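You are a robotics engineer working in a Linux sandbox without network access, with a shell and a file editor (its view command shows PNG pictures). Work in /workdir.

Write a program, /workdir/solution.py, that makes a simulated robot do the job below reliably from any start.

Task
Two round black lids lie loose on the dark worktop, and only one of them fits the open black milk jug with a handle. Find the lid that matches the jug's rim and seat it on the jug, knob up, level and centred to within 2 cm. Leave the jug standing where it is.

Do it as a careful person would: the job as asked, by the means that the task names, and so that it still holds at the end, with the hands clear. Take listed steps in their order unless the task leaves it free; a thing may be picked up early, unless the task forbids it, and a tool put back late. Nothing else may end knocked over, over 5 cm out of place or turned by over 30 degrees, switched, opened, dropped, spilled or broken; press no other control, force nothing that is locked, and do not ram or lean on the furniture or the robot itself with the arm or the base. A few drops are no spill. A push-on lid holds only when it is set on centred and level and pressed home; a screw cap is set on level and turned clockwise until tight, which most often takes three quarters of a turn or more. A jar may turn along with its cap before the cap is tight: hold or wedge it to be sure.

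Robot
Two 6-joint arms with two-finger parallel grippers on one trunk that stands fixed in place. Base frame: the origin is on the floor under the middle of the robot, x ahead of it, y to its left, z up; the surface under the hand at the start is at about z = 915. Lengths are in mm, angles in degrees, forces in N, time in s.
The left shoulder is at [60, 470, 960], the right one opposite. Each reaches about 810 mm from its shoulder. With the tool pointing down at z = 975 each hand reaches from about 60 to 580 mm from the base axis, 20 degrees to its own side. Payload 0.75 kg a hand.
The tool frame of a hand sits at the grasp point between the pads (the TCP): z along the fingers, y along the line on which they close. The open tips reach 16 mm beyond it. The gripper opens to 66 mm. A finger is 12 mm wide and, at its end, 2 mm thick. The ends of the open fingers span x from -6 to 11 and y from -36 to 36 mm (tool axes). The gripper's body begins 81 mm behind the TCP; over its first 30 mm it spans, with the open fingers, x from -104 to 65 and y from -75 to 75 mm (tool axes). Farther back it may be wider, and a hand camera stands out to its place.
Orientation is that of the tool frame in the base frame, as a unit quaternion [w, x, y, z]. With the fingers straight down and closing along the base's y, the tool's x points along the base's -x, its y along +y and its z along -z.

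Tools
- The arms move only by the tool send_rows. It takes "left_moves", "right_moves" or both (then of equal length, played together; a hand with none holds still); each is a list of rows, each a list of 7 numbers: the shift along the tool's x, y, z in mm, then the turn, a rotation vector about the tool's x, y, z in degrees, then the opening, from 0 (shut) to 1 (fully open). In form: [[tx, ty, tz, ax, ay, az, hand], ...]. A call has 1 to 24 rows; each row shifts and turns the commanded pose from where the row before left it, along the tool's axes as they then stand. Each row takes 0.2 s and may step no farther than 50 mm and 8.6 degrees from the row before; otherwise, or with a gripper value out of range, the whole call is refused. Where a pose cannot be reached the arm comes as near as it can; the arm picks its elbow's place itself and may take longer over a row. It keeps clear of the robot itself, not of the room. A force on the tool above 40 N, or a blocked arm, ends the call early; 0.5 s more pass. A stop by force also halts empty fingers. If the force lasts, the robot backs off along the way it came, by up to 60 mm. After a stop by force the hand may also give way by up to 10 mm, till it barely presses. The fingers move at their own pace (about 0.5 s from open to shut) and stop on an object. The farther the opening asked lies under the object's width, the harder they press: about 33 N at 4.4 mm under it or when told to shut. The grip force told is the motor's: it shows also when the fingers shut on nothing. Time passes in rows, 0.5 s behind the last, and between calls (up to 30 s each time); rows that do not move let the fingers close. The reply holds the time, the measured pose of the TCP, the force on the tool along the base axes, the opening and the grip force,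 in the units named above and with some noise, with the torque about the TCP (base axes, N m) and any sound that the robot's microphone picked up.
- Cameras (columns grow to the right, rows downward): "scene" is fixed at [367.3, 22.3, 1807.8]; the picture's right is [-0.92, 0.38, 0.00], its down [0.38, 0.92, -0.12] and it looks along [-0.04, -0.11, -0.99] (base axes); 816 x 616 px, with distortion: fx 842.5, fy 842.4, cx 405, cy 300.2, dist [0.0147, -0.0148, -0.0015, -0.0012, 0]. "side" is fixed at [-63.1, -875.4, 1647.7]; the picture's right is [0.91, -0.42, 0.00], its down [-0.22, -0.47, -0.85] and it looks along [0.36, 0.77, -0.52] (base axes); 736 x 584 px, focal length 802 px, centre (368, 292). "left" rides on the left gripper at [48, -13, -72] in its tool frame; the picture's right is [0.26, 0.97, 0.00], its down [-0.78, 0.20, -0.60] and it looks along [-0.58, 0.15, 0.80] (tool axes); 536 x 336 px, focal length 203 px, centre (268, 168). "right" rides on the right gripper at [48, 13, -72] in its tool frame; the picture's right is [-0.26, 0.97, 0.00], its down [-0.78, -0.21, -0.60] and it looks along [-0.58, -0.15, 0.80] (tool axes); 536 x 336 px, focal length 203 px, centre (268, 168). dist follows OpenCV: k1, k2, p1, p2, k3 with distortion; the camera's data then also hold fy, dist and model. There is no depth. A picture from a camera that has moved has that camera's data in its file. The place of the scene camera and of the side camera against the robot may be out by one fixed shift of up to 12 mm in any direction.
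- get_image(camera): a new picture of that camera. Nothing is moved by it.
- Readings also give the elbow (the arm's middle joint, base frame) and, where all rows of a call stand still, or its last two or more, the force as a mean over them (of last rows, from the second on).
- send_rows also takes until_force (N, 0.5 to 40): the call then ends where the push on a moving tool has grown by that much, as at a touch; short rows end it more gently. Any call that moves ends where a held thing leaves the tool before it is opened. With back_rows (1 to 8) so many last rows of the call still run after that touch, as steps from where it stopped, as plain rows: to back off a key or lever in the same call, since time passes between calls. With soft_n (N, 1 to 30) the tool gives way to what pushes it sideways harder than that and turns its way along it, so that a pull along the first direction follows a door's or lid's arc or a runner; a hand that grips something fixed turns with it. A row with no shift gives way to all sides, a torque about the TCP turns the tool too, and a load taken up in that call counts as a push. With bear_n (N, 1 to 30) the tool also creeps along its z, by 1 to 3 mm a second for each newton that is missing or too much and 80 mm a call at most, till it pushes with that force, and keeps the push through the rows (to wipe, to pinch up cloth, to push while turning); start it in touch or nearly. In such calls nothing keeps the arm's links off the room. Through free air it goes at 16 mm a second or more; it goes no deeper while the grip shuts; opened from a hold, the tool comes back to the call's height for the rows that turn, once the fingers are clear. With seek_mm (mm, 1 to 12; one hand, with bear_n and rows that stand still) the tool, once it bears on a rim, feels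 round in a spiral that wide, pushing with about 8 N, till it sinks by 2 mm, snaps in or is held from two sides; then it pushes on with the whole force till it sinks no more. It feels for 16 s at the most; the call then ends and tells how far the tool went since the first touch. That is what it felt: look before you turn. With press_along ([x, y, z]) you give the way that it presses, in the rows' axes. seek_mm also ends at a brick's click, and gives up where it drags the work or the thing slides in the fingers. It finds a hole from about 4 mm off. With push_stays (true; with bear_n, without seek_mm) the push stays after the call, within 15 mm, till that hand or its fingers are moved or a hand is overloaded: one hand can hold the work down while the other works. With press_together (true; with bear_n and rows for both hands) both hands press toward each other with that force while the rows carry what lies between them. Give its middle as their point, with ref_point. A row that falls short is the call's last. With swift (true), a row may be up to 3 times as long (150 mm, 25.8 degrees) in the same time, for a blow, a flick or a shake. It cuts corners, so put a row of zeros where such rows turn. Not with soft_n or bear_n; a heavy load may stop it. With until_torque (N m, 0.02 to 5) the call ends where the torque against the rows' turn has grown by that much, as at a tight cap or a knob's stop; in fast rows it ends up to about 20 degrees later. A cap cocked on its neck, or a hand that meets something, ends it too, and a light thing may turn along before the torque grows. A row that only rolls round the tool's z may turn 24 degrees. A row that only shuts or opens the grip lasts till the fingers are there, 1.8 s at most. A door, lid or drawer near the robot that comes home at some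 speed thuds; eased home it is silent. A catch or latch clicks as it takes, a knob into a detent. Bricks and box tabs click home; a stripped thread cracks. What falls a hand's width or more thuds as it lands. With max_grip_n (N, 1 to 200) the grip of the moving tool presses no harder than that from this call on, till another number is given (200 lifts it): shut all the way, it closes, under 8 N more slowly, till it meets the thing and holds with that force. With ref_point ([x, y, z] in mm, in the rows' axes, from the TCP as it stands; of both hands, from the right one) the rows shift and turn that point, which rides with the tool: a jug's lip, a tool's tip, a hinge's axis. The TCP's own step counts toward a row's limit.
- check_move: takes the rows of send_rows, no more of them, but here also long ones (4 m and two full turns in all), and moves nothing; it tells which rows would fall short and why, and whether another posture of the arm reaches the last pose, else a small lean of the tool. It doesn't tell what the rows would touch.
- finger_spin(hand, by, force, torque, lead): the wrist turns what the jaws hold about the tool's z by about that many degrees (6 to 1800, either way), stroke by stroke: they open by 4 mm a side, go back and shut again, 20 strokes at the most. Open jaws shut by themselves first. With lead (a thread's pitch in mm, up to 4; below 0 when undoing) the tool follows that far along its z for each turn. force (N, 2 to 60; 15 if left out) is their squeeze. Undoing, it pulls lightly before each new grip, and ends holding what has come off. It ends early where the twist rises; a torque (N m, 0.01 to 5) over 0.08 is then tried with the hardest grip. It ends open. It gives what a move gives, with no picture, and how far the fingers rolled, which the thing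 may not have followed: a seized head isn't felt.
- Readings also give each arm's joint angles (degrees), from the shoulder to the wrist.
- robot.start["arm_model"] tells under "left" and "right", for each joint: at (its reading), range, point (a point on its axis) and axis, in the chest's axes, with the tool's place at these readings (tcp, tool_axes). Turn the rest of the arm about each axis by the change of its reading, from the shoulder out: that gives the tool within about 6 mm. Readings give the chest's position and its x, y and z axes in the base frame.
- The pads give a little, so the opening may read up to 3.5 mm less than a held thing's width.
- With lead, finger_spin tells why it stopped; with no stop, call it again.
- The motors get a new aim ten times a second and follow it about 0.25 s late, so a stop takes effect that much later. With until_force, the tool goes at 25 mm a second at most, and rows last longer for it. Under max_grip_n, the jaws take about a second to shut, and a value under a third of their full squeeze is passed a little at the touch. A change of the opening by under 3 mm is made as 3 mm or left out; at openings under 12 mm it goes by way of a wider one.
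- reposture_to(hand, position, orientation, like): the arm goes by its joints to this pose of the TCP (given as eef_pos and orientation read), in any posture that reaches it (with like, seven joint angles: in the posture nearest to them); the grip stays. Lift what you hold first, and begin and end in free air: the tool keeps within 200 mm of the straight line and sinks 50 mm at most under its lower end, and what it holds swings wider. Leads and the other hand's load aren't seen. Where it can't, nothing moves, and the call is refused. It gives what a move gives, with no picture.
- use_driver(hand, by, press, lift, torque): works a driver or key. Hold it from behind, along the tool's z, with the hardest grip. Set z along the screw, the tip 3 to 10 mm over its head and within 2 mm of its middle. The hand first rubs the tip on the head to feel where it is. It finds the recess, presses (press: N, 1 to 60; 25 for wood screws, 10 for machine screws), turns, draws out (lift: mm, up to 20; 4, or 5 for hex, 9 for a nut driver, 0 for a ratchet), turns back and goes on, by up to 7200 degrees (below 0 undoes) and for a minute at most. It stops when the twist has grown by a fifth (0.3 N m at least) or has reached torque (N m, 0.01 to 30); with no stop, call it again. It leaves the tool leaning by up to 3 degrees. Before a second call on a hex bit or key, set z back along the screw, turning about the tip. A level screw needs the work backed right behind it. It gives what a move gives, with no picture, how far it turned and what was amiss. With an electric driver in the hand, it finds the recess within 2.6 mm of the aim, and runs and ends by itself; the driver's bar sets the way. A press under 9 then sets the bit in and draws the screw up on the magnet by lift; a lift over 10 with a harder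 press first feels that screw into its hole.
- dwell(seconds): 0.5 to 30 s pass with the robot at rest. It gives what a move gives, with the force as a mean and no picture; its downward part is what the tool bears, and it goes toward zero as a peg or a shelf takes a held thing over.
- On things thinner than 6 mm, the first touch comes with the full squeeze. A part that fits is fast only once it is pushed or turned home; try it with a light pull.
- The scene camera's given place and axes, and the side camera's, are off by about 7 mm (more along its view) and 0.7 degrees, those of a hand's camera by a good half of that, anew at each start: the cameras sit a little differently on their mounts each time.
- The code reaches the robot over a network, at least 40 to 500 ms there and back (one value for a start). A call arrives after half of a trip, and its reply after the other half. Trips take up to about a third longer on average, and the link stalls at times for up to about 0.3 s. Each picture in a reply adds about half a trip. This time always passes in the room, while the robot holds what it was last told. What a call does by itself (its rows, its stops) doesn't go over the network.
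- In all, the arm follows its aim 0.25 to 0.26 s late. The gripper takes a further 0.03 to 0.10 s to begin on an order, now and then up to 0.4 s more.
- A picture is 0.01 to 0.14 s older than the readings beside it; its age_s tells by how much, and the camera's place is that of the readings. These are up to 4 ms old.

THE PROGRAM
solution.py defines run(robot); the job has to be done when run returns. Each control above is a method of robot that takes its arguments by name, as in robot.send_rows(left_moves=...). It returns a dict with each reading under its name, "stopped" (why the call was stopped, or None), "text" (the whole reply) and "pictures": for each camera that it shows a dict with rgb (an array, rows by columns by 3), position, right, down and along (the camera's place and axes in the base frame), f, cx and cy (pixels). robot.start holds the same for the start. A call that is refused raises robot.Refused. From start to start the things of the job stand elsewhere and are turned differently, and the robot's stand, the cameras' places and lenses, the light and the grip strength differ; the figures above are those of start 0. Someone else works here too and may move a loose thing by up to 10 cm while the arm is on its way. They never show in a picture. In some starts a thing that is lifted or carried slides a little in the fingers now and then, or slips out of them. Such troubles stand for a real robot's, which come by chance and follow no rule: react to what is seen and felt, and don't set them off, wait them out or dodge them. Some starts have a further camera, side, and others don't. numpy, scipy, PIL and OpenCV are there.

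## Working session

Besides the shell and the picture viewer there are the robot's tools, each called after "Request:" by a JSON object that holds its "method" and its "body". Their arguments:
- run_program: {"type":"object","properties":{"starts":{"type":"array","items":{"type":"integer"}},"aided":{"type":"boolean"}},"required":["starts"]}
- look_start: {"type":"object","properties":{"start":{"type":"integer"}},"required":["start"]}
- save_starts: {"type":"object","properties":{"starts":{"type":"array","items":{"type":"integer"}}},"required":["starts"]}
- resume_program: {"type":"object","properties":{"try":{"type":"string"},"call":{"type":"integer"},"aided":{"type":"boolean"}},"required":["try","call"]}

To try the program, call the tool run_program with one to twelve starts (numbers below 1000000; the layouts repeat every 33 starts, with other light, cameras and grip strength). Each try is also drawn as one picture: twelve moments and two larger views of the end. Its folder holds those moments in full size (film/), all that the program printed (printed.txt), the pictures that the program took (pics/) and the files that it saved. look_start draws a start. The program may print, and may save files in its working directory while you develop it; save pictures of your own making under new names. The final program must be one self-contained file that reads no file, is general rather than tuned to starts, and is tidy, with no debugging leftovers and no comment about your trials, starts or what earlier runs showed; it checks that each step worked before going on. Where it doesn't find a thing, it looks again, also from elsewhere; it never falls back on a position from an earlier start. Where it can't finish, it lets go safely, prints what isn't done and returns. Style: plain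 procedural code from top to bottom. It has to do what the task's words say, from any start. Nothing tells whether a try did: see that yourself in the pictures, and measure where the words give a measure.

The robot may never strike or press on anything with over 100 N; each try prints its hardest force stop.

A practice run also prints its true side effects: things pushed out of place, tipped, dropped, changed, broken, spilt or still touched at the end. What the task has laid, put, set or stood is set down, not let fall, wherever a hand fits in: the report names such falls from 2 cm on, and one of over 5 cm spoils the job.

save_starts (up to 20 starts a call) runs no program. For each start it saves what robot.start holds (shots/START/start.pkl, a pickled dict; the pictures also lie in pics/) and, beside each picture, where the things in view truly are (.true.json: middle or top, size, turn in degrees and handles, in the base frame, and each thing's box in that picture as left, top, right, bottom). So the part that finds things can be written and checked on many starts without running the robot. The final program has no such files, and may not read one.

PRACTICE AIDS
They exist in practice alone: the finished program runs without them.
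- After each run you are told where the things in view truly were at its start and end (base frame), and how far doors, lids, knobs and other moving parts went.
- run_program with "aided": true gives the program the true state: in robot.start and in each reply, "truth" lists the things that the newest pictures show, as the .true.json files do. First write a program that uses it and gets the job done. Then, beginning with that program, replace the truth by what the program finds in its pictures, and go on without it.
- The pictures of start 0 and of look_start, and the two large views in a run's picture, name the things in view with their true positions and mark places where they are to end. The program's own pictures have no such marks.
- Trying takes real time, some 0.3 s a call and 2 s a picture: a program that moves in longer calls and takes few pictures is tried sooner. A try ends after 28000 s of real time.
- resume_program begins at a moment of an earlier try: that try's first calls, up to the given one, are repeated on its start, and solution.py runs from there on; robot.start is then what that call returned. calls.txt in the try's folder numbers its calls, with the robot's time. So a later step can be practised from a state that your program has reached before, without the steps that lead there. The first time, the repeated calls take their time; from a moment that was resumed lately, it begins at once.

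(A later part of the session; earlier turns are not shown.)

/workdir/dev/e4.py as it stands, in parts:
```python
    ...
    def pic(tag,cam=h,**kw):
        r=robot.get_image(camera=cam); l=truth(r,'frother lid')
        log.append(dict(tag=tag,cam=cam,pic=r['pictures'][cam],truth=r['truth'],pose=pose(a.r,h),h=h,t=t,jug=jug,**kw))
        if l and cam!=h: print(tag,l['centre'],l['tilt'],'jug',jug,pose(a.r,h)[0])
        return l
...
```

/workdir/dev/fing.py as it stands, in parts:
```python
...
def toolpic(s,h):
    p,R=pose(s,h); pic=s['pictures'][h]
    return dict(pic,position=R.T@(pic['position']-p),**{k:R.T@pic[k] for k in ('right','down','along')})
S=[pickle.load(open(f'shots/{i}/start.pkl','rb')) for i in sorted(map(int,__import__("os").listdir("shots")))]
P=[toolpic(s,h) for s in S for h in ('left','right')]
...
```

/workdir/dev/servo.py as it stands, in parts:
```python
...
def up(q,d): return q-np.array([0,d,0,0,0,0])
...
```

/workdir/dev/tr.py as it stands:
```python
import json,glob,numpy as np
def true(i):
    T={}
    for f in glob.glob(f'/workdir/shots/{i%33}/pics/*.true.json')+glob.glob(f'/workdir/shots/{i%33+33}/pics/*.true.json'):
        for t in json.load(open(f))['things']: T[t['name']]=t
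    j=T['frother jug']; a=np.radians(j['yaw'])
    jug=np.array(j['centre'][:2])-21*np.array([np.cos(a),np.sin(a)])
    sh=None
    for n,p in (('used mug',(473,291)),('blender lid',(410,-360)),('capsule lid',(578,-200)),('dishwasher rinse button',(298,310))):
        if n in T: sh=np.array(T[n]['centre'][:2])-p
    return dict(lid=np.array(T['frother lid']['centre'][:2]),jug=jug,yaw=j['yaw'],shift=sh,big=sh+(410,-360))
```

View /workdir/start0/pics/000_scene.png

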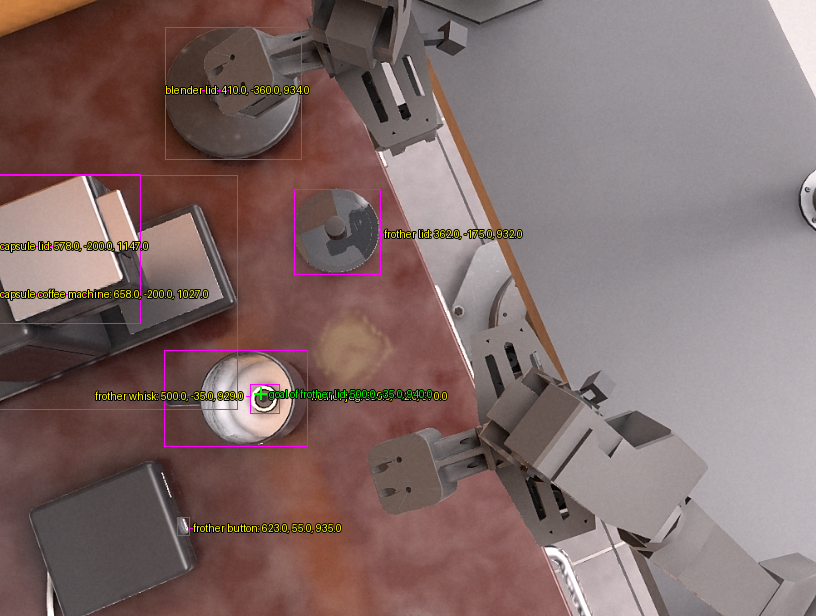

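View /workdir/start0/pics/000_side.png

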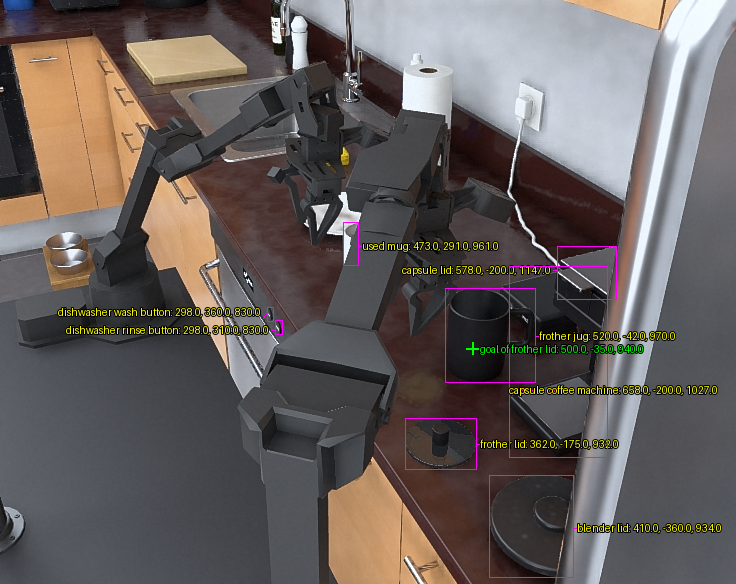

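```bash
cd /workdir; ls runs/006_start57 runs/006_start57/*; cat runs/006_start57/printed.txt; cat dev/showlog.py dev/mont.py; python3 -c "
import sys; sys.path.insert(0,'dev')
from tr import *
SH={'l':np.array([60,470]),'r':np.array([60,-470])}
for i in range(33):
    t=true(i); print(i,t['lid'].round(),t['jug'].round(),round(t['yaw']),t['shift'].round(),'lid d',[round(np.linalg.norm(t['lid']-s)) for s in SH.values()],'jug d',[round(np.linalg.norm(t['jug']-s)) for s in SH.values()],'sep',round(np.linalg.norm(t['lid']-t['jug'])))
"
```

```text
runs/006_start57/calls.txt
runs/006_start57/film.png
runs/006_start57/log.pkl
runs/006_start57/printed.txt
runs/006_start57/solution.py

runs/006_start57:
calls.txt
film
film.png
log.pkl
pics
printed.txt
solution.py

runs/006_start57/film:
00_0s.png
01_6s.png
02_11s.png
03_22s.png
04_28s.png
05_39s.png
06_42s.png
07_48s.png
08_52s.png
09_61s.png
10_61s.png
11_65s.png

runs/006_start57/pics:
000_left.json
000_left.png
000_right.json
000_right.png
000_scene.json
000_scene.png
000_side.json
000_side.png
004_scene.json
004_scene.png
005_left.json
005_left.png
006_right.json
006_right.png
011_left.json
011_left.png
014_left.json
014_left.png
018_left.json
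018_left.png
021_left.json
021_left.png
025_left.json
025_left.png
033_left.json
033_left.png
038_left.json
038_left.png
044_left.json
044_left.png
047_left.json
047_left.png
049_left.json
049_left.png
050_scene.json
050_scene.png
052_left.json
052_left.png
053_scene.json
053_scene.png
056_left.json
056_left.png
057_scene.json
057_scene.png
060_left.json
060_left.png
061_scene.json
061_scene.png
064_left.json
064_left.png
065_scene.json
065_scene.png
067_right.json
067_right.png
070_left.json
070_left.png
071_scene.json
071_scene.png
072_right.json
072_right.png
074_left.json
074_left.png
076_left.json
076_left.png
077_scene.json
077_scene.png
078_right.json
078_right.png
park [524.0, -43.0, 932.0] 0 jug [661.39  85.95] [ 203.8  401.2 1200.9]
park [524.0, -43.0, 932.0] 0 jug [661.39  85.95] [ 203.8  401.2 1200.9]
qJ [-32.56  54.45  30.58  -0.    38.97   0.  ]
jug far settle [[-1.9, 2.9, -0.2]] bias [-0.26  0.74 -0.69  1.02 -0.12 -0.79] q [-32.3   28.63  69.11  -1.02  23.54   0.79]
jug near settle [[0.3, -0.0, 1.1]] bias [-0.3   0.42 -0.52  1.2  -0.14 -0.63] q [-32.52  43.46  46.46  -0.17  31.96  -0.16]
jug over settle [[0.5, -0.5, 4.2]] bias [-0.2  -0.07  0.45  0.7  -0.58 -0.32] q [-32.66  52.84  29.62   0.5   39.41  -0.31]
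back settle [[-1.6, 0.6, 7.9]] bias [-0.19  0.45  0.17  0.85 -0.04 -0.47] q [-32.58  23.48  74.59  -0.16  20.84   0.15]
 settle [[-0.3, -0.5, 7.1], [-1.0, -1.5, 0.9]] bias [ 0.09  0.42  0.72  0.84 -0.49 -0.62] q [-54.96  38.3   66.6   42.06  27.49 -51.23]
 settle [[-2.1, 2.3, -3.6], [-0.7, 1.0, -1.0]] bias [ 0.13  0.53 -0.53  0.16 -0.24  0.35] q [-53.3   47.34  58.99  42.36  25.6  -51.27]
 settle [[1.2, -0.3, 4.4], [0.2, -1.8, 3.9], [0.3, -1.0, 1.4], [0.1, -0.3, -0.5]] bias [ 0.02  0.31  0.31  1.17  0.1  -0.88] q [-52.42  52.8   52.12  38.76  25.91 -47.05]
shut [524.0, -44.0, 932.0] 0 jug [661.39  85.95] [524.4 -42.  943.5]
lifted [504.0, -32.0, 1128.0] 0 jug [661.39  85.95] [ 504.9  -30.5 1140. ]
side settle [[-0.5, 2.8, -1.7]] bias [-0.12  0.22 -0.1   0.86 -0.21 -0.23] q [-23.99  46.84  39.82   0.32  35.34  -0.66]
side out [693.0, 187.0, 1063.0] 3 jug [661.39  85.95] [ 692.7  189.1 1080.7]
over settle [[0.5, 0.6, 4.8]] bias [-0.15  0.06  0.29  0.67 -0.25 -0.32] q [-32.53  51.81  30.19   0.19  39.02   0.09]
high [659.0, 87.0, 1069.0] 4 jug [661.39  85.95] [ 657.9   89.1 1087.8]
over settle [[-0.9, 0.4, -0.3]] bias [-0.21 -0.09  0.11  1.05 -0.49 -0.39] q [-32.51  52.7   30.77  -0.38  39.21   0.07]
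hover [658.0, 86.0, 1054.0] 2 jug [661.39  85.95] [ 658.1   87.9 1071.6]
observer [658.0, 86.0, 1054.0] 2 jug [661.39  85.95] [ 658.1   87.9 1071.6]
down [661.0, 85.0, 1037.0] 1 jug [661.39  85.95] [ 661.1   86.3 1054.3]
down [661.0, 85.0, 1036.0] 1 jug [661.39  85.95] [ 661.1   86.3 1054.3]
left [661.0, 85.0, 1036.0] 0 jug [661.39  85.95] [ 640.7   99.7 1071.7]
left [661.0, 85.0, 1036.0] 0 jug [661.39  85.95] [ 640.7   99.7 1071.7]
import sys,pickle,numpy as np,cv2
L=pickle.load(open(sys.argv[1]+'/log.pkl','rb')); want=sys.argv[2].split(',')
ims=[]
for w in want:
    tag,cam=w.split(':')
    for e in L:
        c={'h':e['h'],'o':'left' if e['h']=='right' else 'right','s':'scene'}[cam]
        if e['tag']==tag and e['cam']==c:
            im=(255*(e['pic']['rgb'][:,:,::-1]/255.)**.6).astype(np.uint8)
            if c=='scene':
                p=e['pic']; d=np.array([*e['jug'],1025])-p['position']; u=int(p['cx']+p['f']*d@p['right']/(d@p['along'])); v=int(p['cy']+p['f']*d@p['down']/(d@p['along']))
                im=cv2.warpAffine(im,np.array([[1.5,0,268-1.5*u],[0,1.5,168-1.5*v]]),(536,336))
            im=im.copy(); cv2.putText(im,w,(5,330),0,.6,(0,255,0),2); ims.append(im)
while len(ims)%3: ims.append(ims[0]*0)
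cv2.imwrite('/tmp/a.png',np.vstack([np.hstack(ims[k:k+3]) for k in range(0,len(ims),3)]))
import sys,glob,os,numpy as np,cv2
def mont(files,out,cols=3,g=0.6,sc=1.0):
    ims=[]
    for f in files:
        im=cv2.imread(f); im=(255*(im/255.)**g).astype(np.uint8)
        im=cv2.resize(im,(int(536*sc),int(im.shape[0]*536*sc/im.shape[1])),interpolation=cv2.INTER_AREA if im.shape[1]>536*sc else cv2.INTER_CUBIC)
        cv2.putText(im,'/'.join(f.split('/')[-3::2])[:-4],(5,18),0,0.55,(0,255,0),2); ims.append(im)
    H=max(i.shape[0] for i in ims); ims=[np.pad(i,((0,H-i.shape[0]),(0,0),(0,0))) for i in ims]
    while len(ims)%cols: ims.append(ims[0]*0)
    cv2.imwrite(out,np.vstack([np.hstack(ims[k:k+cols]) for k in range(0,len(ims),cols)]))
if __name__=='__main__':
    mont(sys.argv[3:],sys.argv[1],int(sys.argv[2]))
0 [ 362. -175.] [500. -35.] -20 [0. 0.] lid d [712, 422] jug d [670, 619] sep 197
1 [536. -66.] [436. 140.] -60 [0. 0.] lid d [717, 624] jug d [500, 716] sep 229
2 [ 437. -220.] [588. -54.] 141 [100.   0.] lid d [786, 452] jug d [744, 672] sep 224
3 [483. -35.] [502. 126.] 87 [150.  50.] lid d [659, 607] jug d [560, 742] sep 162
4 [ 549. -215.] [530.  16.] 30 [150. -50.] lid d [842, 551] jug d [653, 676] sep 232
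5 [ 518. -177.] [539.  86.] -135 [150.   0.] lid d [793, 544] jug d [614, 734] sep 264
6 [ 550. -125.] [575. 134.] -21 [150.  50.] lid d [771, 599] jug d [616, 794] sep 260
7 [ 436. -136.] [476. 102.] -92 [100.   0.] lid d [713, 503] jug d [555, 707] sep 241
8 [ 486. -164.] [490.   7.] -22 [100. -50.] lid d [764, 525] jug d [632, 642] sep 171
9 [ 326. -147.] [524.  69.] -155 [0. 0.] lid d [672, 418] jug d [613, 711] sep 293
10 [ 491. -134.] [509. 111.] 94 [100.   0.] lid d [742, 546] jug d [575, 735] sep 246
11 [ 456. -177.] [481.  24.] -113 [100. -50.] lid d [759, 493] jug d [613, 649] sep 203
12 [ 422. -124.] [544. 206.] 7 [100.  50.] lid d [696, 501] jug d [551, 832] sep 352
13 [ 430. -129.] [433.  55.] 148 [50.  0.] lid d [704, 503] jug d [558, 644] sep 184
14 [ 514. -104.] [583.  48.] 25 [100.   0.] lid d [732, 583] jug d [672, 736] sep 167
15 [425. -24.] [604.  95.] -95 [100.   0.] lid d [614, 576] jug d [661, 784] sep 215
16 [ 394. -132.] [434. 146.] -149 [0. 0.] lid d [688, 475] jug d [495, 720] sep 281
17 [ 374. -177.] [492.  66.] 67 [50.  0.] lid d [719, 429] jug d [592, 688] sep 270
18 [ 485. -200.] [524. 116.] -144 [150.   0.] lid d [793, 504] jug d [583, 748] sep 319
19 [ 459. -205.] [630.  -3.] 130 [100.   0.] lid d [784, 479] jug d [741, 737] sep 265
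20 [ 457. -104.] [611.   2.] 19 [100.   0.] lid d [698, 540] jug d [723, 726] sep 187
21 [496. -45.] [447.  98.] 137 [0. 0.] lid d [675, 609] jug d [537, 687] sep 151
22 [320. -84.] [531.  53.] 62 [0. 0.] lid d [612, 465] jug d [629, 704] sep 252
23 [463. -99.] [636. -42.] 92 [100.   0.] lid d [697, 548] jug d [770, 717] sep 182
24 [524. -43.] [661.  86.] 42 [150.   0.] lid d [692, 631] jug d [714, 819] sep 188
25 [ 478. -191.] [434.  63.] 22 [100.   0.] lid d [782, 503] jug d [552, 651] sep 258
26 [ 462. -132.] [520.  42.] 118 [100.   0.] lid d [724, 525] jug d [628, 689] sep 184
27 [ 477. -212.] [439.  79.] -66 [100.   0.] lid d [799, 490] jug d [545, 668] sep 294
28 [ 511. -128.] [458. 134.] -37 [100.  50.] lid d [749, 566] jug d [521, 723] sep 267
29 [510. -82.] [640. 119.] 94 [100.   0.] lid d [712, 594] jug d [678, 827] sep 240
30 [529. -96.] [529. 107.] -78 [150.   0.] lid d [735, 600] jug d [593, 743] sep 203
31 [392. -37.] [509.  71.] -80 [50.  0.] lid d [606, 546] jug d [601, 703] sep 159
32 [429. -43.] [450. 117.] -35 [100.   0.] lid d [632, 564] jug d [526, 705] sep 161
```

```bash
cd /workdir; cat > dev/t_mask.py <<'E'
import sys,os,pickle,json,glob; sys.path.insert(0,'dev')
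from vis import *
ids=sorted(map(int,os.listdir('shots')))
sizes=set()
for i in ids:
    for t in json.load(open(f'shots/{i}/pics/000_scene.true.json'))['things']:
        if t['name'] in('frother lid','frother jug','blender lid'): sizes.add((t['name'],tuple(t['size']),t['centre'][2]))
print(sizes)
def worktop(pic):
    im=cv2.GaussianBlur(pic['rgb'].astype(np.float32),(0,0),2)
    r,g,b=cv2.split(im); s=r+g+b+15
    red=(r-g)/s; yel=(g-b)/s
    th=cv2.threshold(np.clip(red*1000,0,200).astype(np.uint8),0,1,cv2.THRESH_OTSU)[0]/1000
    return red,yel,th
ims=[]
for i in ids[:40:2]:
    s=pickle.load(open(f'shots/{i}/start.pkl','rb')); pic=s['pictures']['scene']
    red,yel,th=worktop(pic)
    m=(red>th)&(yel<red*.55)
    im=(255*(pic['rgb'][:,:,::-1]/255.)**.6).astype(np.uint8).copy(); im[m]=im[m]*.5+np.array([0,100,0])
    im=cv2.resize(im,None,fx=.45,fy=.45,interpolation=cv2.INTER_AREA); cv2.putText(im,f'{i} {th:.3f}',(5,20),0,.6,(0,255,255),2); ims.append(im)
cv2.imwrite('/tmp/a.png',np.vstack([np.hstack(ims[k:k+5]) for k in range(0,20,5)]))
print(s['arm_model']['left'])
print({k:(v if k not in('pictures','text','arm_model') else '') for k,v in s.items()})
E
python3 dev/t_mask.py
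```

```text
{('frother jug', (132.0, 90.0, 110.0), 970.0), ('frother lid', (94.0, 94.0, 34.0), 932.0), ('blender lid', (148.0, 144.0, 39.0), 934.0)}
{'at': [60.4, 23.58, 0.0, 39.24, 0.11, 117.77, 60.34], 'range': [[-175.0, 175.0], [-104.0, 70.0], [0.0, 0.0], [2.0, 178.0], [-175.0, 175.0], [-105.0, 126.0], [-175.0, 175.0]], 'point': [[60.0, 470.0, -48.1], [60.0, 470.0, 0.0], [60.0, 470.0, 0.0], [146.2, 318.2, 251.1], [234.1, 163.5, 342.5], [278.1, 86.1, 388.1], [277.4, 87.0, 283.4]], 'axis': [[0.0, 0.0, -1.0], [0.8695, 0.4939, 0.0], [0.0, 0.0, 0.0], [0.8695, 0.4939, 0.0], [-0.4394, 0.7735, -0.4567], [0.8699, 0.4932, -0.0017], [0.0066, -0.0081, 0.9999]], 'slides': [False, False, False, False, False, False, False], 'tcp': [276.8, 87.7, 188.4], 'tool_axes': [[-1.0, 0.0011, 0.0058], [0.0012, 1.0, 0.0081], [-0.0058, 0.0081, -1.0]]}
{'stopped': None, 'text': '', 'time': 0.0, 'left_eef_pos': [276.8, 87.5, 1148.4], 'left_orientation': [-0.003, 0.001, 1.0, 0.004], 'left_contact_force': [-0.3, -0.9, 0.7], 'left_torque': [0.07, 0.02, 0.04], 'left_finger_gap': 66.0, 'left_gripper_force': 0.0, 'left_joint angles': [60.4, 23.6, 0.0, 39.2, 0.1, 117.8, 60.3], 'left_elbow': [146.0, 317.9, 1211.1], 'right_eef_pos': [262.7, -123.8, 1149.1], 'right_orientation': [-0.003, -0.001, 1.0, -0.003], 'right_contact_force': [-0.5, 0.3, -1.1], 'right_torque': [-0.02, 0.01, 0.01], 'right_finger_gap': 66.0, 'right_gripper_force': 0.1, 'right_joint angles': [59.6, 12.5, 0.0, 56.2, 0.2, 111.8, 59.5], 'right_elbow': [122.1, -363.9, 1240.1], 'chest position': [-0.0, -0.2, 959.9], 'chest axes': [[1.0, 0.0, 0.0], [0.0, 1.0, 0.0], [0.0, 0.0, 1.0]], 'pictures': '', 'arm_model': ''}
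```

View /tmp/a.png

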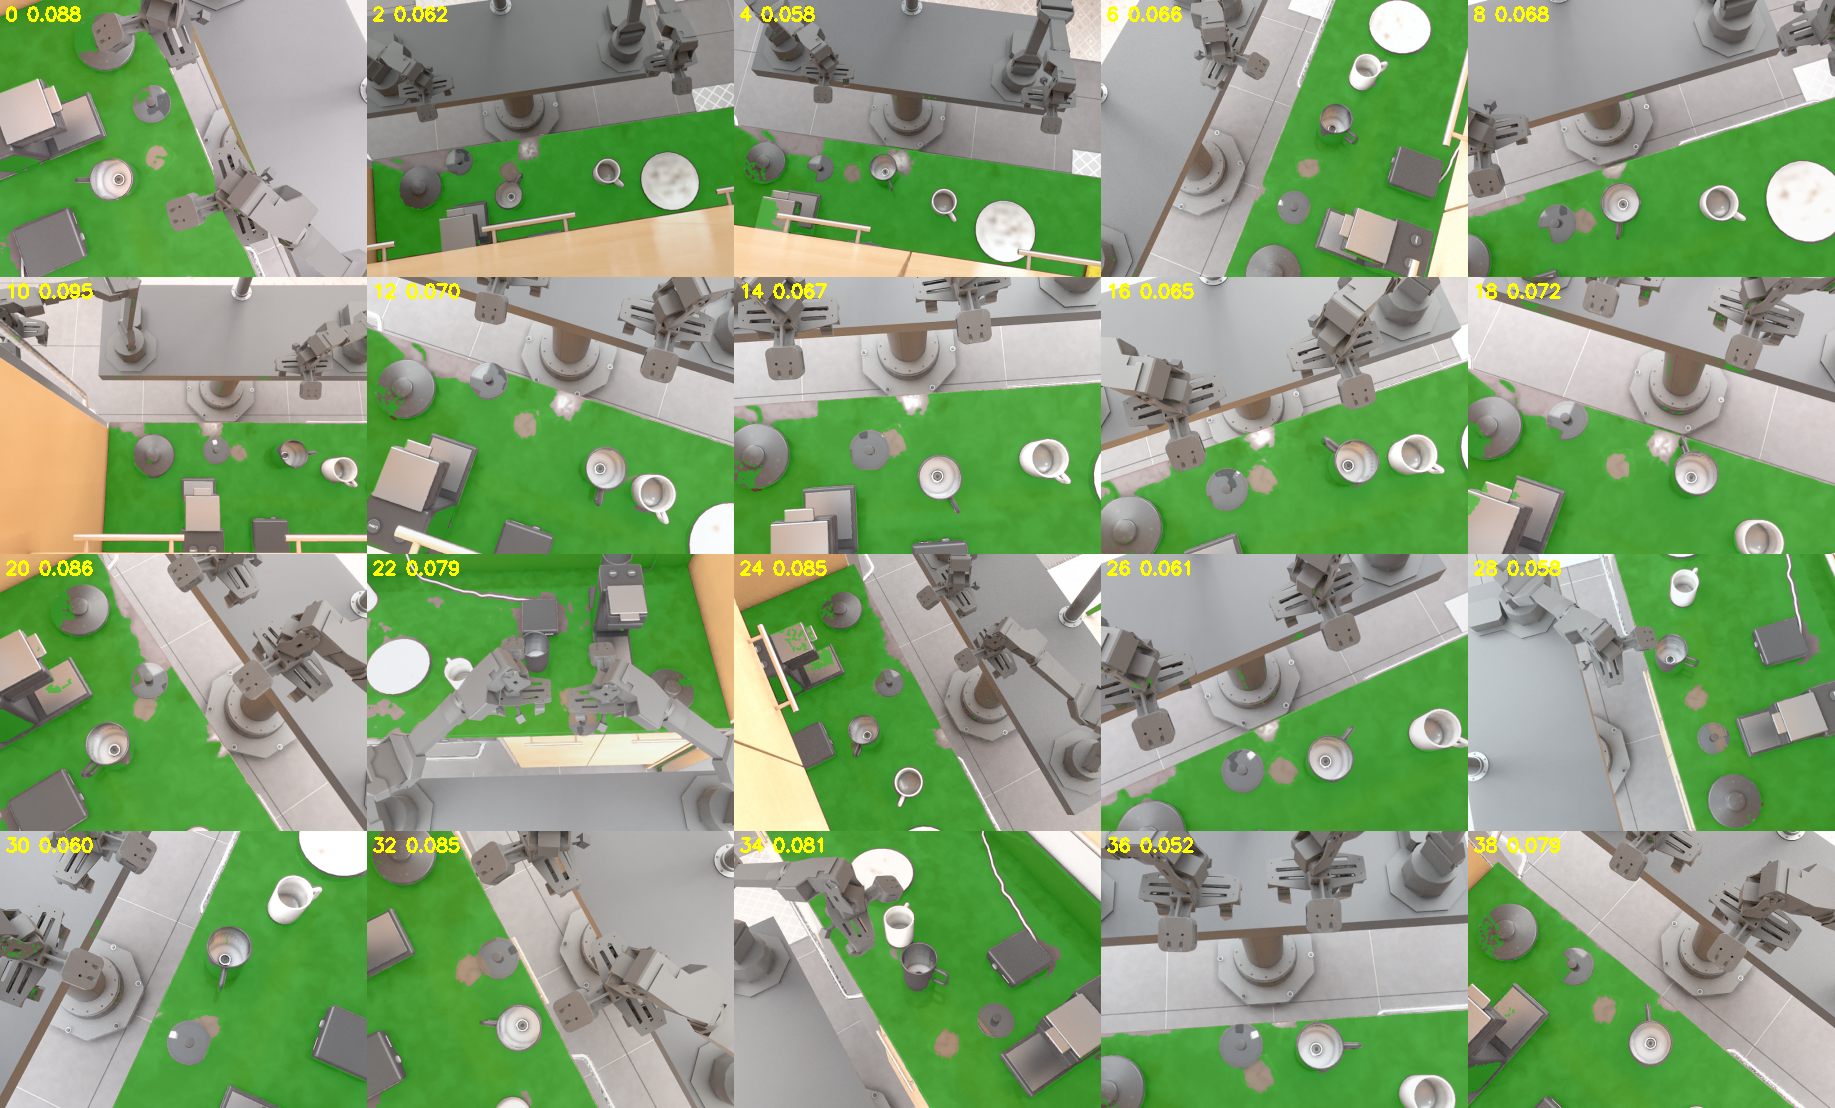

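```bash
cd /workdir
python3 - <<'E'
import sys,os,pickle; sys.path.insert(0,'dev')
from kin import *; from tr import true
for i in range(33):
    s=pickle.load(open(f'shots/{i}/start.pkl','rb'))
    print(i,s['left_eef_pos'],s['right_eef_pos'],np.round(s['right_orientation'],1),true(i)['shift'],s['pictures']['scene']['position'],round(s['pictures']['scene']['f']),'side' in s['pictures'])
print(s['pictures']['scene'].keys(), type(s['pictures']['scene']['position']))
E
```

```text
0 [282.1, 71.8, 1148.3] [287.2, -207.9, 1176.7] [-0.  0.  1. -0.] [0. 0.] [ 367.3   22.3 1807.8] 842 True
1 [267.2, 114.4, 1148.6] [282.0, -69.1, 1147.5] [-0. -0.  1. -0.] [0. 0.] [ 476.  -214.6 1751.5] 841 True
2 [300.4, 470.2, 1158.2] [271.7, -227.7, 1149.6] [-0. -0.  1. -0.] [100.   0.] [ 695.5   48.7 2267.9] 842 True
3 [266.9, 115.4, 1148.6] [276.3, -89.2, 1147.6] [-0.  0.  1. -0.] [150.  50.] [ 503.8  118.4 1767. ] 793 True
4 [300.2, 470.1, 1158.0] [310.7, -170.5, 1149.2] [-0.  0.  1. -0.] [150. -50.] [ 755.4  155.3 2262.8] 842 True
5 [279.4, 78.9, 1148.3] [296.0, -195.3, 1173.1] [-0. -0.  1. -0.] [150.   0.] [ 574.7  104.7 1781.5] 741 True
6 [275.5, 91.7, 1148.5] [254.6, -649.8, 1147.0] [-0.  0.  1.  0.] [150.  50.] [ 567.9 -260.5 2017.1] 842 True
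7 [274.8, 95.5, 1148.3] [260.0, -127.5, 1148.5] [-0.  0.  1. -0.] [100.   0.] [ 358.4   69.3 1792.2] 842 True
8 [300.2, 470.3, 1157.8] [310.1, -171.8, 1148.0] [-0. -0.  1. -0.] [100. -50.] [ 553.6   57.8 1910.7] 842 True
9 [275.3, 93.3, 1147.9] [259.0, -130.8, 1148.5] [-0.  0.  1. -0.] [0. 0.] [ 266.4   -6.9 1852.3] 779 True
10 [279.1, 80.9, 1147.5] [186.4, -703.6, 1151.8] [ 0.  0.  1. -0.] [100.   0.] [ 579.5 -249.9 2020.6] 673 True
11 [280.8, 75.1, 1148.1] [289.1, -204.7, 1149.8] [-0. -0.  1. -0.] [100. -50.] [ 555.1  -62.7 1759.9] 842 True
12 [295.6, 195.7, 1169.7] [279.1, -79.9, 1147.7] [-0.  0.  1. -0.] [100.  50.] [ 592.3   93.3 1847.3] 826 True
13 [276.0, 90.1, 1148.3] [258.8, -129.6, 1148.5] [-0.  0.  1. -0.] [50.  0.] [ 510.9   93.1 1753.7] 787 True
14 [274.6, 95.5, 1148.4] [304.7, -180.7, 1148.6] [-0.  0.  1. -0.] [100.   0.] [ 552.7   -0.3 1810.5] 832 True
15 [270.8, 104.8, 1148.2] [273.5, -97.8, 1148.6] [-0.  0.  1. -0.] [100.   0.] [ 572.7  229.6 1774.4] 750 True
16 [258.4, 132.5, 1149.5] [260.2, -128.7, 1149.2] [-0. -0.  1. -0.] [0. 0.] [ 457.5  -29.2 1805.1] 842 True
17 [285.1, 63.2, 1147.9] [302.8, -183.9, 1148.7] [-0.  0.  1. -0.] [50.  0.] [ 427.5 -315.1 1791.2] 842 True
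18 [268.2, 110.9, 1148.1] [262.6, -123.9, 1148.8] [-0.  0.  1. -0.] [150.   0.] [ 637.9   51.9 1795. ] 842 True
19 [300.1, 470.4, 1157.7] [280.1, -217.0, 1148.7] [-0.  0.  1. -0.] [100.   0.] [ 386.2  226.6 1935.3] 842 True
20 [276.0, 91.4, 1147.8] [263.9, -120.1, 1148.6] [-0.  0.  1. -0.] [100.   0.] [ 552.5  174.7 1789.8] 832 True
21 [258.4, 132.6, 1147.7] [280.8, -72.9, 1147.5] [-0. -0.  1. -0.] [0. 0.] [ 237.8  206.9 1751.9] 842 True
22 [279.4, 79.8, 1147.6] [270.4, -104.4, 1148.4] [-0. -0.  1. -0.] [0. 0.] [  40.8    7.5 1797.6] 672 True
23 [281.0, 75.0, 1148.3] [289.7, -204.4, 1149.3] [-0. -0.  1. -0.] [100.   0.] [ 496.2  -78.3 1812.4] 842 True
24 [270.2, 106.0, 1148.2] [275.5, -91.8, 1148.2] [-0. -0.  1. -0.] [150.   0.] [ 623.1  365.1 2128.6] 842 True
25 [281.5, 72.7, 1147.6] [289.2, -204.8, 1148.7] [-0. -0.  1. -0.] [100.   0.] [ 414.5 -177.1 1802.4] 780 True
26 [272.8, 100.1, 1148.2] [299.5, -189.3, 1149.6] [-0. -0.  1. -0.] [100.   0.] [ 546.9  -66.9 1788.2] 842 True
27 [277.6, 85.0, 1148.5] [288.3, -205.4, 1149.3] [-0.  0.  1. -0.] [100.   0.] [ 568.9  -33.9 1798.2] 842 True
28 [274.2, 94.8, 1148.3] [193.2, -698.5, 1145.5] [-0.  0.  1.  0.] [100.  50.] [ 309.2 -179.3 2023.9] 842 True
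29 [306.8, 177.5, 1148.1] [259.4, -129.6, 1148.5] [-0. -0.  1. -0.] [100.   0.] [ 538.2   67.7 1829. ] 677 True
30 [272.1, 103.2, 1148.2] [276.8, -87.6, 1148.3] [-0.  0.  1. -0.] [150.   0.] [ 544.8 -143.7 1759. ] 842 True
31 [265.6, 117.9, 1148.9] [267.9, -112.1, 1148.0] [-0.  0.  1. -0.] [50.  0.] [ 447.9  155.4 1778.4] 836 True
32 [257.4, 133.9, 1148.7] [269.1, -108.0, 1148.1] [-0. -0.  1. -0.] [100.   0.] [ 369.4  112.9 1786. ] 842 True
dict_keys(['position', 'right', 'down', 'along', 'f', 'cx', 'cy', 'fy', 'dist', 'model', 'age_s', 'rgb']) <class 'numpy.ndarray'>
```

```bash
cd /workdir; cat > dev/p1.py <<'E'
"""Seat the lid that fits on the open milk jug.

The scene camera finds the jug and the lid of its size. A hand takes the lid by
its knob with the tool tilted, so that the hand's own camera sees the lid and
the rim in one picture, steers the lid over the rim by that picture and lowers
it in. Lengths are in mm, angles in degrees, places in the base frame. A step
that fails raises RuntimeError, and the job is taken up again from a new look.
"""
import cv2
import numpy as np
from scipy import ndimage
from scipy.spatial.transform import Rotation

UP = np.array([0.0, 0.0, 1.0])
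ZERO = np.zeros(3)
WORKTOP = 915.0

# The arms. A posture is (azimuth, shoulder, elbow, rotation vector of the wrist).
SHOULDER = {"left": np.array([60.0, 470.0, 960.0]), "right": np.array([60.0, -470.0, 960.0])}
UPPER_ARM, FOREARM, HAND = 305.9, 300.0, 200.0
REACH = 599.0                                # shoulder to wrist, with the elbow still a little bent
NOD = np.array([0, 1.0, 0, 0, 0, 0])         # one degree down by the shoulder alone
SLACK = 3.2                                  # the shoulder's friction swallows less than this
TRAVEL_HEIGHT = 1180.0
HAND_SPHERES = np.array([                    # x, y, z in the tool frame, and radius
    [2, -36, 0, 12], [2, 36, 0, 12], [0, -50, -45, 22], [0, 50, -45, 22],
    [0, -55, -96, 25], [0, 55, -96, 25], [45, 0, -88, 30], [-75, 0, -100, 35],
    [0, 0, -140, 45], [0, 0, -200, 45]], float)

# The things, as the edges that a camera sees of them. A ring is (radius, height,
# whole or near half, points), a wall is (radius, from, to, points). The jug's
# origin is the middle of its rim, the lid's is the middle of its underside.
RIM, JUG_HEIGHT, HANDLE_REACH = 45.0, 110.0, 87.0
PLUG, PLUG_DEPTH, KNOB = RIM - 5, 6.0, 11.0
JUG = {"rings": [(RIM, 0, True, 56), (RIM - 3, 0, True, 56), (RIM - 0.5, 1 - JUG_HEIGHT, False, 32)],
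       "walls": [(RIM, -100, -4, 16)]}
LID = {"rings": [(RIM + 1.6, 10, True, 64), (RIM + 1.8, 6.2, False, 48),
                 (KNOB, 34, True, 14), (KNOB, 10, False, 14)],
       "walls": [(KNOB, 12, 32, 7)]}
FINGER_EDGES = [                             # ends in the tool frame and points, of one open finger
    ((8.8, 32.4, 15.1), (-1.1, 32.4, 15.0), 8), ((-1.1, 32.4, 15.0), (-21.2, 37.8, -42.0), 16),
    ((8.8, 32.4, 15.1), (17.0, 37.9, -30.2), 10), ((2.4, 34.3, -1.8), (-12.8, 38.4, -44.6), 10),
    ((2.4, 34.3, -1.8), (8.9, 38.0, -36.2), 10), ((6.9, 32.6, 21.8), (16.8, 52.3, -25.5), 16)]
FINGERS = {"lines": [(np.multiply(a, (1, s, 1)), np.multiply(b, (1, s, 1)), n)
                     for a, b, n in FINGER_EDGES for s in (1, -1)]}
GOOD_FIT = 0.33                              # share of a thing's edges that has to show

GRASP_HEIGHT, GRASP_SHORT = 28.0, 4.0        # the TCP over the lid's underside, and short of its axis
HOVER = 11.0                                 # the lid's underside over the rim while it is lined up


# ---------------------------------------------------------------- geometry

def unit(v):
    return v / np.linalg.norm(v, axis=-1, keepdims=True)


def level(v):
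    return v * (1, 1, 0)


def turn(rotvec):
    return Rotation.from_rotvec(rotvec, degrees=True).as_matrix()


def rotvec(R):
    return Rotation.from_matrix(R).as_rotvec(degrees=True)


def heading(azimuth, pitch):
    """The frame whose z points that far round and that far down from straight up."""
    return Rotation.from_euler("ZY", [azimuth, pitch], degrees=True).as_matrix()


def angle_between(a, b):
    return np.degrees(np.arccos(np.clip(a @ b, -1, 1)))


def turn_onto(a, b):
    return turn(unit(np.cross(a, b) + 1e-12) * angle_between(a, b))


def circle(radius, n=36):
    t = np.arange(n) * 2 * np.pi / n
    return radius * np.stack([np.cos(t), np.sin(t), 0 * t], -1)


def posture_of(side, p, R):
    d = p - HAND * R[:, 2] - SHOULDER[side]
    elbow = np.arccos(np.clip((d @ d - UPPER_ARM ** 2 - FOREARM ** 2) / (2 * UPPER_ARM * FOREARM), -1, 1))
    shoulder = (np.arctan2(np.hypot(d[0], d[1]), d[2])
                - np.arctan2(FOREARM * np.sin(elbow), UPPER_ARM + FOREARM * np.cos(elbow)))
    q = np.degrees([np.arctan2(d[1], d[0]), shoulder, elbow])
    return np.r_[q, rotvec(heading(q[0], q[1] + q[2]).T @ R)]


def pose_of(side, q):
    forearm = heading(q[0], q[1] + q[2])
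    R = forearm @ turn(q[3:])
    return SHOULDER[side] + UPPER_ARM * heading(q[0], q[1])[:, 2] + FOREARM * forearm[:, 2] + HAND * R[:, 2], R


def stretch(side, p, R):
    return np.linalg.norm(p - HAND * R[:, 2] - SHOULDER[side])


def drawn_in(side, p, R):
    """The point p, drawn toward the shoulder at the same height till it is in reach."""
    d = p - HAND * R[:, 2] - SHOULDER[side]
    excess = np.hypot(d[0], d[1]) - np.sqrt(REACH ** 2 - d[2] ** 2)
    return p - max(excess, 0) * unit(level(d))


def leaned_out(side, point, R, tip):
    """The pose that has tip (tool frame) at point, leaning a little flatter than R if reach needs it."""
    across = unit(np.cross(point - SHOULDER[side], UP))
    for lean in np.arange(0, 7, 0.25):
        leaned = turn(lean * across) @ R
        if stretch(side, point - leaned @ tip, leaned) <= REACH:
            return point - leaned @ tip, leaned
    raise RuntimeError(f"{point.round()} is out of the {side} hand's reach")


# ---------------------------------------------------------------- fitting shapes to pictures

def project(pic, points):
    d = points - pic["position"]
    depth = np.maximum(d @ pic["along"], 1.0)
    x, y = d @ pic["right"] / depth, d @ pic["down"] / depth
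    if "dist" in pic:
        k1, k2, p1, p2, k3 = pic["dist"]
        r2 = np.minimum(x * x + y * y, 1.5)
        k = 1 + r2 * (k1 + r2 * (k2 + r2 * k3))
        x, y = (x * k + 2 * p1 * x * y + p2 * (r2 + 2 * x * x),
                y * k + p1 * (r2 + 2 * y * y) + 2 * p2 * x * y)
    return np.stack([pic["cx"] + pic["f"] * x, pic["cy"] + pic.get("fy", pic["f"]) * y], -1) - 0.5


def sample(image, uv):
    flat = uv.reshape(-1, 2).astype(np.float32)
    rows = np.pad(flat, ((0, -len(flat) % 1024), (0, 0))).reshape(-1, 1024, 2)
    values = cv2.remap(image, rows, None, cv2.INTER_LINEAR)
    return values.reshape(-1, *image.shape[2:])[:len(flat)].reshape(uv.shape[:-1] + image.shape[2:])


def in_view(pic, uv, hidden=None):
    height, width = pic["rgb"].shape[:2]
    seen = (uv[..., 0] > 2) & (uv[..., 0] < width - 3) & (uv[..., 1] > 2) & (uv[..., 1] < height - 3)
    return seen if hidden is None else seen & (sample(hidden, uv) < 0.5)


def silhouette(pic, points):
    mask = np.zeros(pic["rgb"].shape[:2], np.float32)
    cv2.fillConvexPoly(mask, cv2.convexHull(project(pic, points).round().astype(np.int32)), 1)
    return cv2.dilate(mask, np.ones((3, 3)))


def with_edges(pic):
    """Add the thin edges: (cos, sin) of twice their normal's angle, times a strength up to 1."""
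    r, g, b = cv2.split(cv2.GaussianBlur(np.sqrt(pic["rgb"].astype(np.float32) / 255 + 0.01), (0, 0), 0.9))
    image = cv2.merge([(r + g + b) / 3, 1.5 * (r - g), 0.7 * (g - b)])
    gx, gy = cv2.Scharr(image, -1, 1, 0) / 32, cv2.Scharr(image, -1, 0, 1) / 32
    c, s = (gx * gx - gy * gy).sum(2), (2 * gx * gy).sum(2)
    power, angle = np.hypot(c, s), np.arctan2(s, c) / 2
    v, u = np.indices(power.shape, dtype=np.float32)
    du, dv = np.cos(angle), np.sin(angle)
    ridge = ((power >= cv2.remap(power, u + du, v + dv, cv2.INTER_LINEAR))
             & (power >= cv2.remap(power, u - du, v - dv, cv2.INTER_LINEAR)))
    grain = max(8 * np.percentile(power, 35), 0.004 ** 2)
    weight = ridge / (power + grain) / np.maximum(abs(du), abs(dv))
    return dict(pic, edges=cv2.merge([c * weight, s * weight]))


def outline(shape, centre, axis, eye):
    """Points (from the centre) and tangents of the shape's edges, as seen from eye."""
    front = unit(eye - centre - axis * ((eye - centre) @ axis))
    aside, distance = np.cross(axis, front), (eye - centre) @ front
    points, tangents = [], []
    for radius, height, whole, n in shape.get("rings", []):
        t = (np.arange(n) + 0.5) * 2 * np.pi / n
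        t = t[whole | (np.cos(t) * distance > radius), None]
        points.append(radius * (np.cos(t) * front + np.sin(t) * aside) + height * axis)
        tangents.append(np.cos(t) * aside - np.sin(t) * front)
    lines = list(shape.get("lines", []))
    for radius, low, high, n in shape.get("walls", []):
        if distance > 1.2 * radius:
            c = radius / distance
            for s in (np.sqrt(1 - c * c), -np.sqrt(1 - c * c)):
                foot = radius * (c * front + s * aside)
                lines.append((foot + low * axis, foot + high * axis, n))
    for a, b, n in lines:
        points.append(a + (b - a) * (np.arange(n)[:, None] + 0.5) / n)
        tangents.append(np.tile(unit(b - a), (n, 1)))
    return np.vstack(points), np.vstack(tangents)


def trace(pic, points, tangents):
    """Pixels of edge points, their normals, and the normals coded like the picture's edges."""
    uv = project(pic, points)
    du, dv = np.moveaxis(unit(project(pic, points + 0.5 * tangents) - uv + 1e-9), -1, 0)
    return uv, np.stack([-dv, du], -1), np.stack([dv * dv - du * du, -2 * du * dv], -1)


def refine(pic, shape, centre, axis, hidden=None, lean=5.0, lift=50.0):
    """Pull a shape onto the edges near it. lean and lift tell how free its axis and height are."""
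    first_centre, first_axis = centre, axis
    steps = np.arange(-6, 6.01, 0.5)
    for width in (3, 2.5, 2, 1.5, 1.2, 1, 1, 0.8, 0.8):
        points, tangents = outline(shape, centre, axis, pic["position"])
        uv, normals, codes = trace(pic, centre + points, tangents)
        seen = in_view(pic, uv, hidden)
        if seen.sum() < 20:
            return {"centre": centre, "axis": axis, "score": 0.0}
        points, uv, normals, codes = points[seen], uv[seen], normals[seen], codes[seen]
        edges = sample(pic["edges"], uv[:, None] + steps[:, None] * normals[:, None])
        strength = np.linalg.norm(edges, axis=-1)
        agreement = np.clip((edges * codes[:, None]).sum(-1) / (strength + 1e-6), 0, 1) ** 4
        pull = 0.5 * strength * agreement * np.exp(-steps ** 2 / (2 * width ** 2))
        support = pull.sum(1)
        offset, weight = pull @ steps / (support + 1e-6), support / (support + 0.25)
        motions = list(np.eye(3)) + [np.radians(np.cross(k, points)) for k in np.eye(3)[:2]]
        J = np.stack([((project(pic, centre + points + 0.2 * m) - uv) * normals).sum(1) / 0.2
                      for m in motions], 1)
        prior = (2 * width / np.array([50, 50, lift, lean, lean])) ** 2
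        drift = np.r_[centre - first_centre, np.degrees(np.cross(first_axis, axis))[:2]]
        step = 1.3 * np.linalg.solve(J.T @ (weight[:, None] * J) + np.diag(prior),
                                     J.T @ (weight * offset) - prior * drift)
        centre, axis = centre + step[:3], turn([*step[3:], 0]) @ axis
    return {"centre": centre, "axis": axis, "score": np.minimum(support, 1).sum() / (len(support) + 10)}


def best_places(pic, grid, points, tangents, blur, count, hidden=None):
    """The places of a grid at which the edge points lie best on the picture's edges."""
    uv, _, codes = trace(pic, grid[..., None, :] + points, tangents)
    edges = sample(cv2.GaussianBlur(pic["edges"], (0, 0), blur) * 2.5 * blur, uv)
    seen = in_view(pic, uv, hidden)
    score = (np.clip((edges * codes).sum(-1), 0, 1) * seen).sum(-1) / (seen.sum(-1) + 8)
    peaks = score == ndimage.maximum_filter(score, 5)
    return grid[peaks][np.argsort(-score[peaks])[:count]]


def locate(pic, shape, centre, axis, span, hidden=None, lean=5.0):
    """The best fit of a shape within span (x, y, z) of where it is expected."""
    pixel = np.linalg.norm(centre - pic["position"]) / pic["f"]
    step = max(2 * pixel, (8 * np.prod(span) / 12000) ** (1 / 3))
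    ticks = [np.arange(-(s // step), s // step + 1) * step for s in span]
    grid = centre + np.stack(np.meshgrid(*ticks, indexing="ij"), -1)
    points, tangents = outline(shape, centre, axis, pic["position"])
    places = best_places(pic, grid, points[::2], tangents[::2], max(1.2, 0.5 * step / pixel), 6, hidden)
    fits = [refine(pic, shape, place, axis, hidden, lean) for place in [centre, *places]]
    return max(fits, key=lambda fit: fit["score"])


E
cat > dev/t_surv.py <<'E'
import sys,os,pickle,time; sys.path.insert(0,'dev')
exec(open('dev/p1.py').read())
from tr import true
from multiprocessing import Pool
def worktop_mask(pic):
    r,g,b=cv2.split(cv2.GaussianBlur(pic["rgb"].astype(np.float32),(0,0),2))
    red=(r-g)/(r+g+b+15)
    th=cv2.threshold(np.clip(red*1000,0,200).astype(np.uint8),0,1,cv2.THRESH_OTSU)[0]/1000
    return ((red>th)&(g-b<0.55*(r-g))).astype(np.float32)
def search(pic,shape,z,mask):
    radius,height=shape['rings'][0][:2]
    grid=np.stack(np.meshgrid(np.arange(220,820,3.),np.arange(-540,540,3.),z,indexing='ij'),-1)
    ring=circle(radius,32); out=[]
    lum=pic['rgb'].mean(2).astype(np.float32)
    for place in best_places(pic,grid,ring+height*UP,np.cross(UP,unit(ring)),1.5,16):
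        f=refine(pic,shape,place,UP,lean=.3,lift=15.)
        top=f['centre']+height*UP; eye=pic['position']
        c=eye+(top-eye)*(z+height-eye[2])/(top[2]-eye[2])-height*UP
        ui=project(pic,top+np.vstack([circle(.5*radius),circle(.8*radius)])); uo=project(pic,top+circle(radius+9))
        ui,uo=ui[in_view(pic,ui)],uo[in_view(pic,uo)]
        if len(ui)<15 or len(uo)<10: continue
        out.append(dict(c=c,dz=f['centre'][2]-z,s=f['score'],mi=sample(mask,ui).mean(),mo=sample(mask,uo).mean(),lin=np.median(sample(lum,ui))/np.median(sample(lum,uo))))
    return out
def job(i):
    s=pickle.load(open(f'shots/{i}/start.pkl','rb')); pic=with_edges(s['pictures']['scene']); m=worktop_mask(pic)
    return i,search(pic,LID,915.,m),search(pic,JUG,1025.,m)
if __name__=='__main__':
    t=time.time()
    with Pool(2) as p: R=p.map(job,sorted(map(int,os.listdir('shots'))))
    pickle.dump(R,open('/tmp/surv.pkl','wb')); print(time.time()-t)
E
OMP_NUM_THREADS=1 python3 dev/t_surv.py
cat > dev/t_surv2.py <<'E'
import sys,pickle,numpy as np; sys.path.insert(0,'dev')
from tr import true
R=pickle.load(open('/tmp/surv.pkl','rb'))
for k,name in((1,'lid'),(2,'jug')):
    T=[];F=[]
    for r in R:
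        t=true(r[0]); c=[f for f in r[k] if np.linalg.norm(f['c'][:2]-t[name])<30]
        if not c: print('miss',name,r[0]); continue
        b=max(c,key=lambda f:f['s']); T.append([b['s'],b['dz'],b['mi'],b['mo'],b['lin']])
        for f in r[k]:
            if np.linalg.norm(f['c'][:2]-t[name])>=30 and f['mi']<.5 and f['mo']>.25 and f['s']>.25:
                o='jug' if name=='lid' else 'lid'
                F.append((r[0],f['c'][:2].round(),round(f['s'],2),round(b['s'],2),round(f['dz']),round(float(f['mi']),2),round(float(f['mo']),2),round(float(f['lin']),2),round(np.linalg.norm(f['c'][:2]-t[o]))))
    print(name,np.percentile(T,[0,5,50,95,100],axis=0).round(2))
    print(len(F))
    for f in F:
        if f[2]>f[3]-.08: print(*f)
E
python3 dev/t_surv2.py
```

```text
56.72369384765625
lid [[  0.31 -19.24   0.     0.34   0.89]
 [  0.49  -9.38   0.     0.52   0.95]
 [  0.61   3.6    0.     0.85   1.1 ]
 [  0.67  15.27   0.26   1.     1.19]
 [  0.68  18.27   0.39   1.     1.22]]
219
2 [590. -78.] 0.51 0.52 -15 0.0 0.83 2.54 23
3 [502. 115.] 0.72 0.63 10 0.0 0.95 2.31 11
4 [516.   1.] 0.53 0.5 10 0.0 0.71 1.54 21
5 [535.  69.] 0.53 0.59 17 0.0 0.9 2.45 17
5 [615. 281.] 0.52 0.59 0 0.0 0.75 1.41 209
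8 [496.  -5.] 0.57 0.63 10 0.0 0.97 2.38 13
9 [554.  80.] 0.46 0.4 31 0.0 0.83 2.43 31
12 [522. 217.] 0.56 0.5 20 0.0 0.94 2.22 25
14 [591.  53.] 0.55 0.61 30 0.0 0.97 2.68 10
15 [608.  80.] 0.55 0.57 32 0.0 0.96 2.26 15
15 [557. 292.] 0.54 0.57 -21 0.0 1.0 1.11 202
18 [500. 118.] 0.52 0.57 14 0.0 0.93 2.13 24
20 [628. -33.] 0.53 0.59 19 0.0 0.85 2.07 39
24 [665.  63.] 0.49 0.54 4 0.0 0.83 1.95 23
29 [664. 118.] 0.53 0.6 12 0.0 0.94 2.74 23
40 [506. 121.] 0.43 0.31 6 0.0 0.72 1.74 36
40 [601. 320.] 0.33 0.31 -5 0.0 0.32 0.59 251
42 [545.  66.] 0.47 0.54 -12 0.0 0.94 2.75 21
45 [542. 230.] 0.49 0.57 8 0.0 0.94 2.1 23
50 [505.  47.] 0.56 0.55 -23 0.0 0.96 2.89 23
52 [644. -14.] 0.54 0.59 0 0.0 0.97 2.46 17
56 [635. -55.] 0.49 0.56 15 0.0 0.95 2.68 13
60 [431.  82.] 0.57 0.62 -10 0.0 0.82 2.49 9
64 [515.  58.] 0.61 0.59 11 0.0 0.97 2.52 14
67 [447. 145.] 0.71 0.67 18 0.0 0.97 2.43 13
68 [596. -61.] 0.57 0.57 12 0.0 0.91 2.43 11
70 [509.   1.] 0.48 0.51 1 0.0 0.71 1.14 25
73 [463.  78.] 0.55 0.6 20 0.0 0.76 2.51 27
75 [551. 108.] 0.43 0.43 17 0.05 0.83 2.27 47
77 [490.  -8.] 0.52 0.58 21 0.0 0.96 1.85 33
77 [580. 226.] 0.51 0.58 -38 0.0 0.95 1.3 225
81 [616. 115.] 0.54 0.58 12 0.0 0.93 2.66 23
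jug [[ 2.600e-01 -2.620e+01  0.000e+00  2.300e-01  1.020e+00]
 [ 4.300e-01 -1.932e+01  0.000e+00  6.300e-01  1.190e+00]
 [ 5.100e-01 -8.870e+00  0.000e+00  8.900e-01  2.110e+00]
 [ 5.900e-01  2.440e+00  1.000e-02  9.700e-01  2.660e+00]
 [ 6.600e-01  7.880e+00  1.700e-01  9.700e-01  3.020e+00]]
120
0 [ 367. -149.] 0.31 0.26 -37 0.11 1.0 0.91 27
10 [ 481. -139.] 0.47 0.46 -26 0.0 0.81 1.08 11
13 [435. -95.] 0.3 0.34 -39 0.14 0.83 1.07 34
13 [434. -94.] 0.31 0.34 -27 0.14 0.83 1.07 35
30 [534. -85.] 0.45 0.48 -36 0.0 0.86 1.11 12
39 [ 559. -119.] 0.47 0.5 -36 0.0 1.0 1.05 10
43 [ 504. -123.] 0.53 0.44 -17 0.0 0.89 1.1 17
72 [ 538. -120.] 0.5 0.48 -24 0.0 1.0 1.08 13
```

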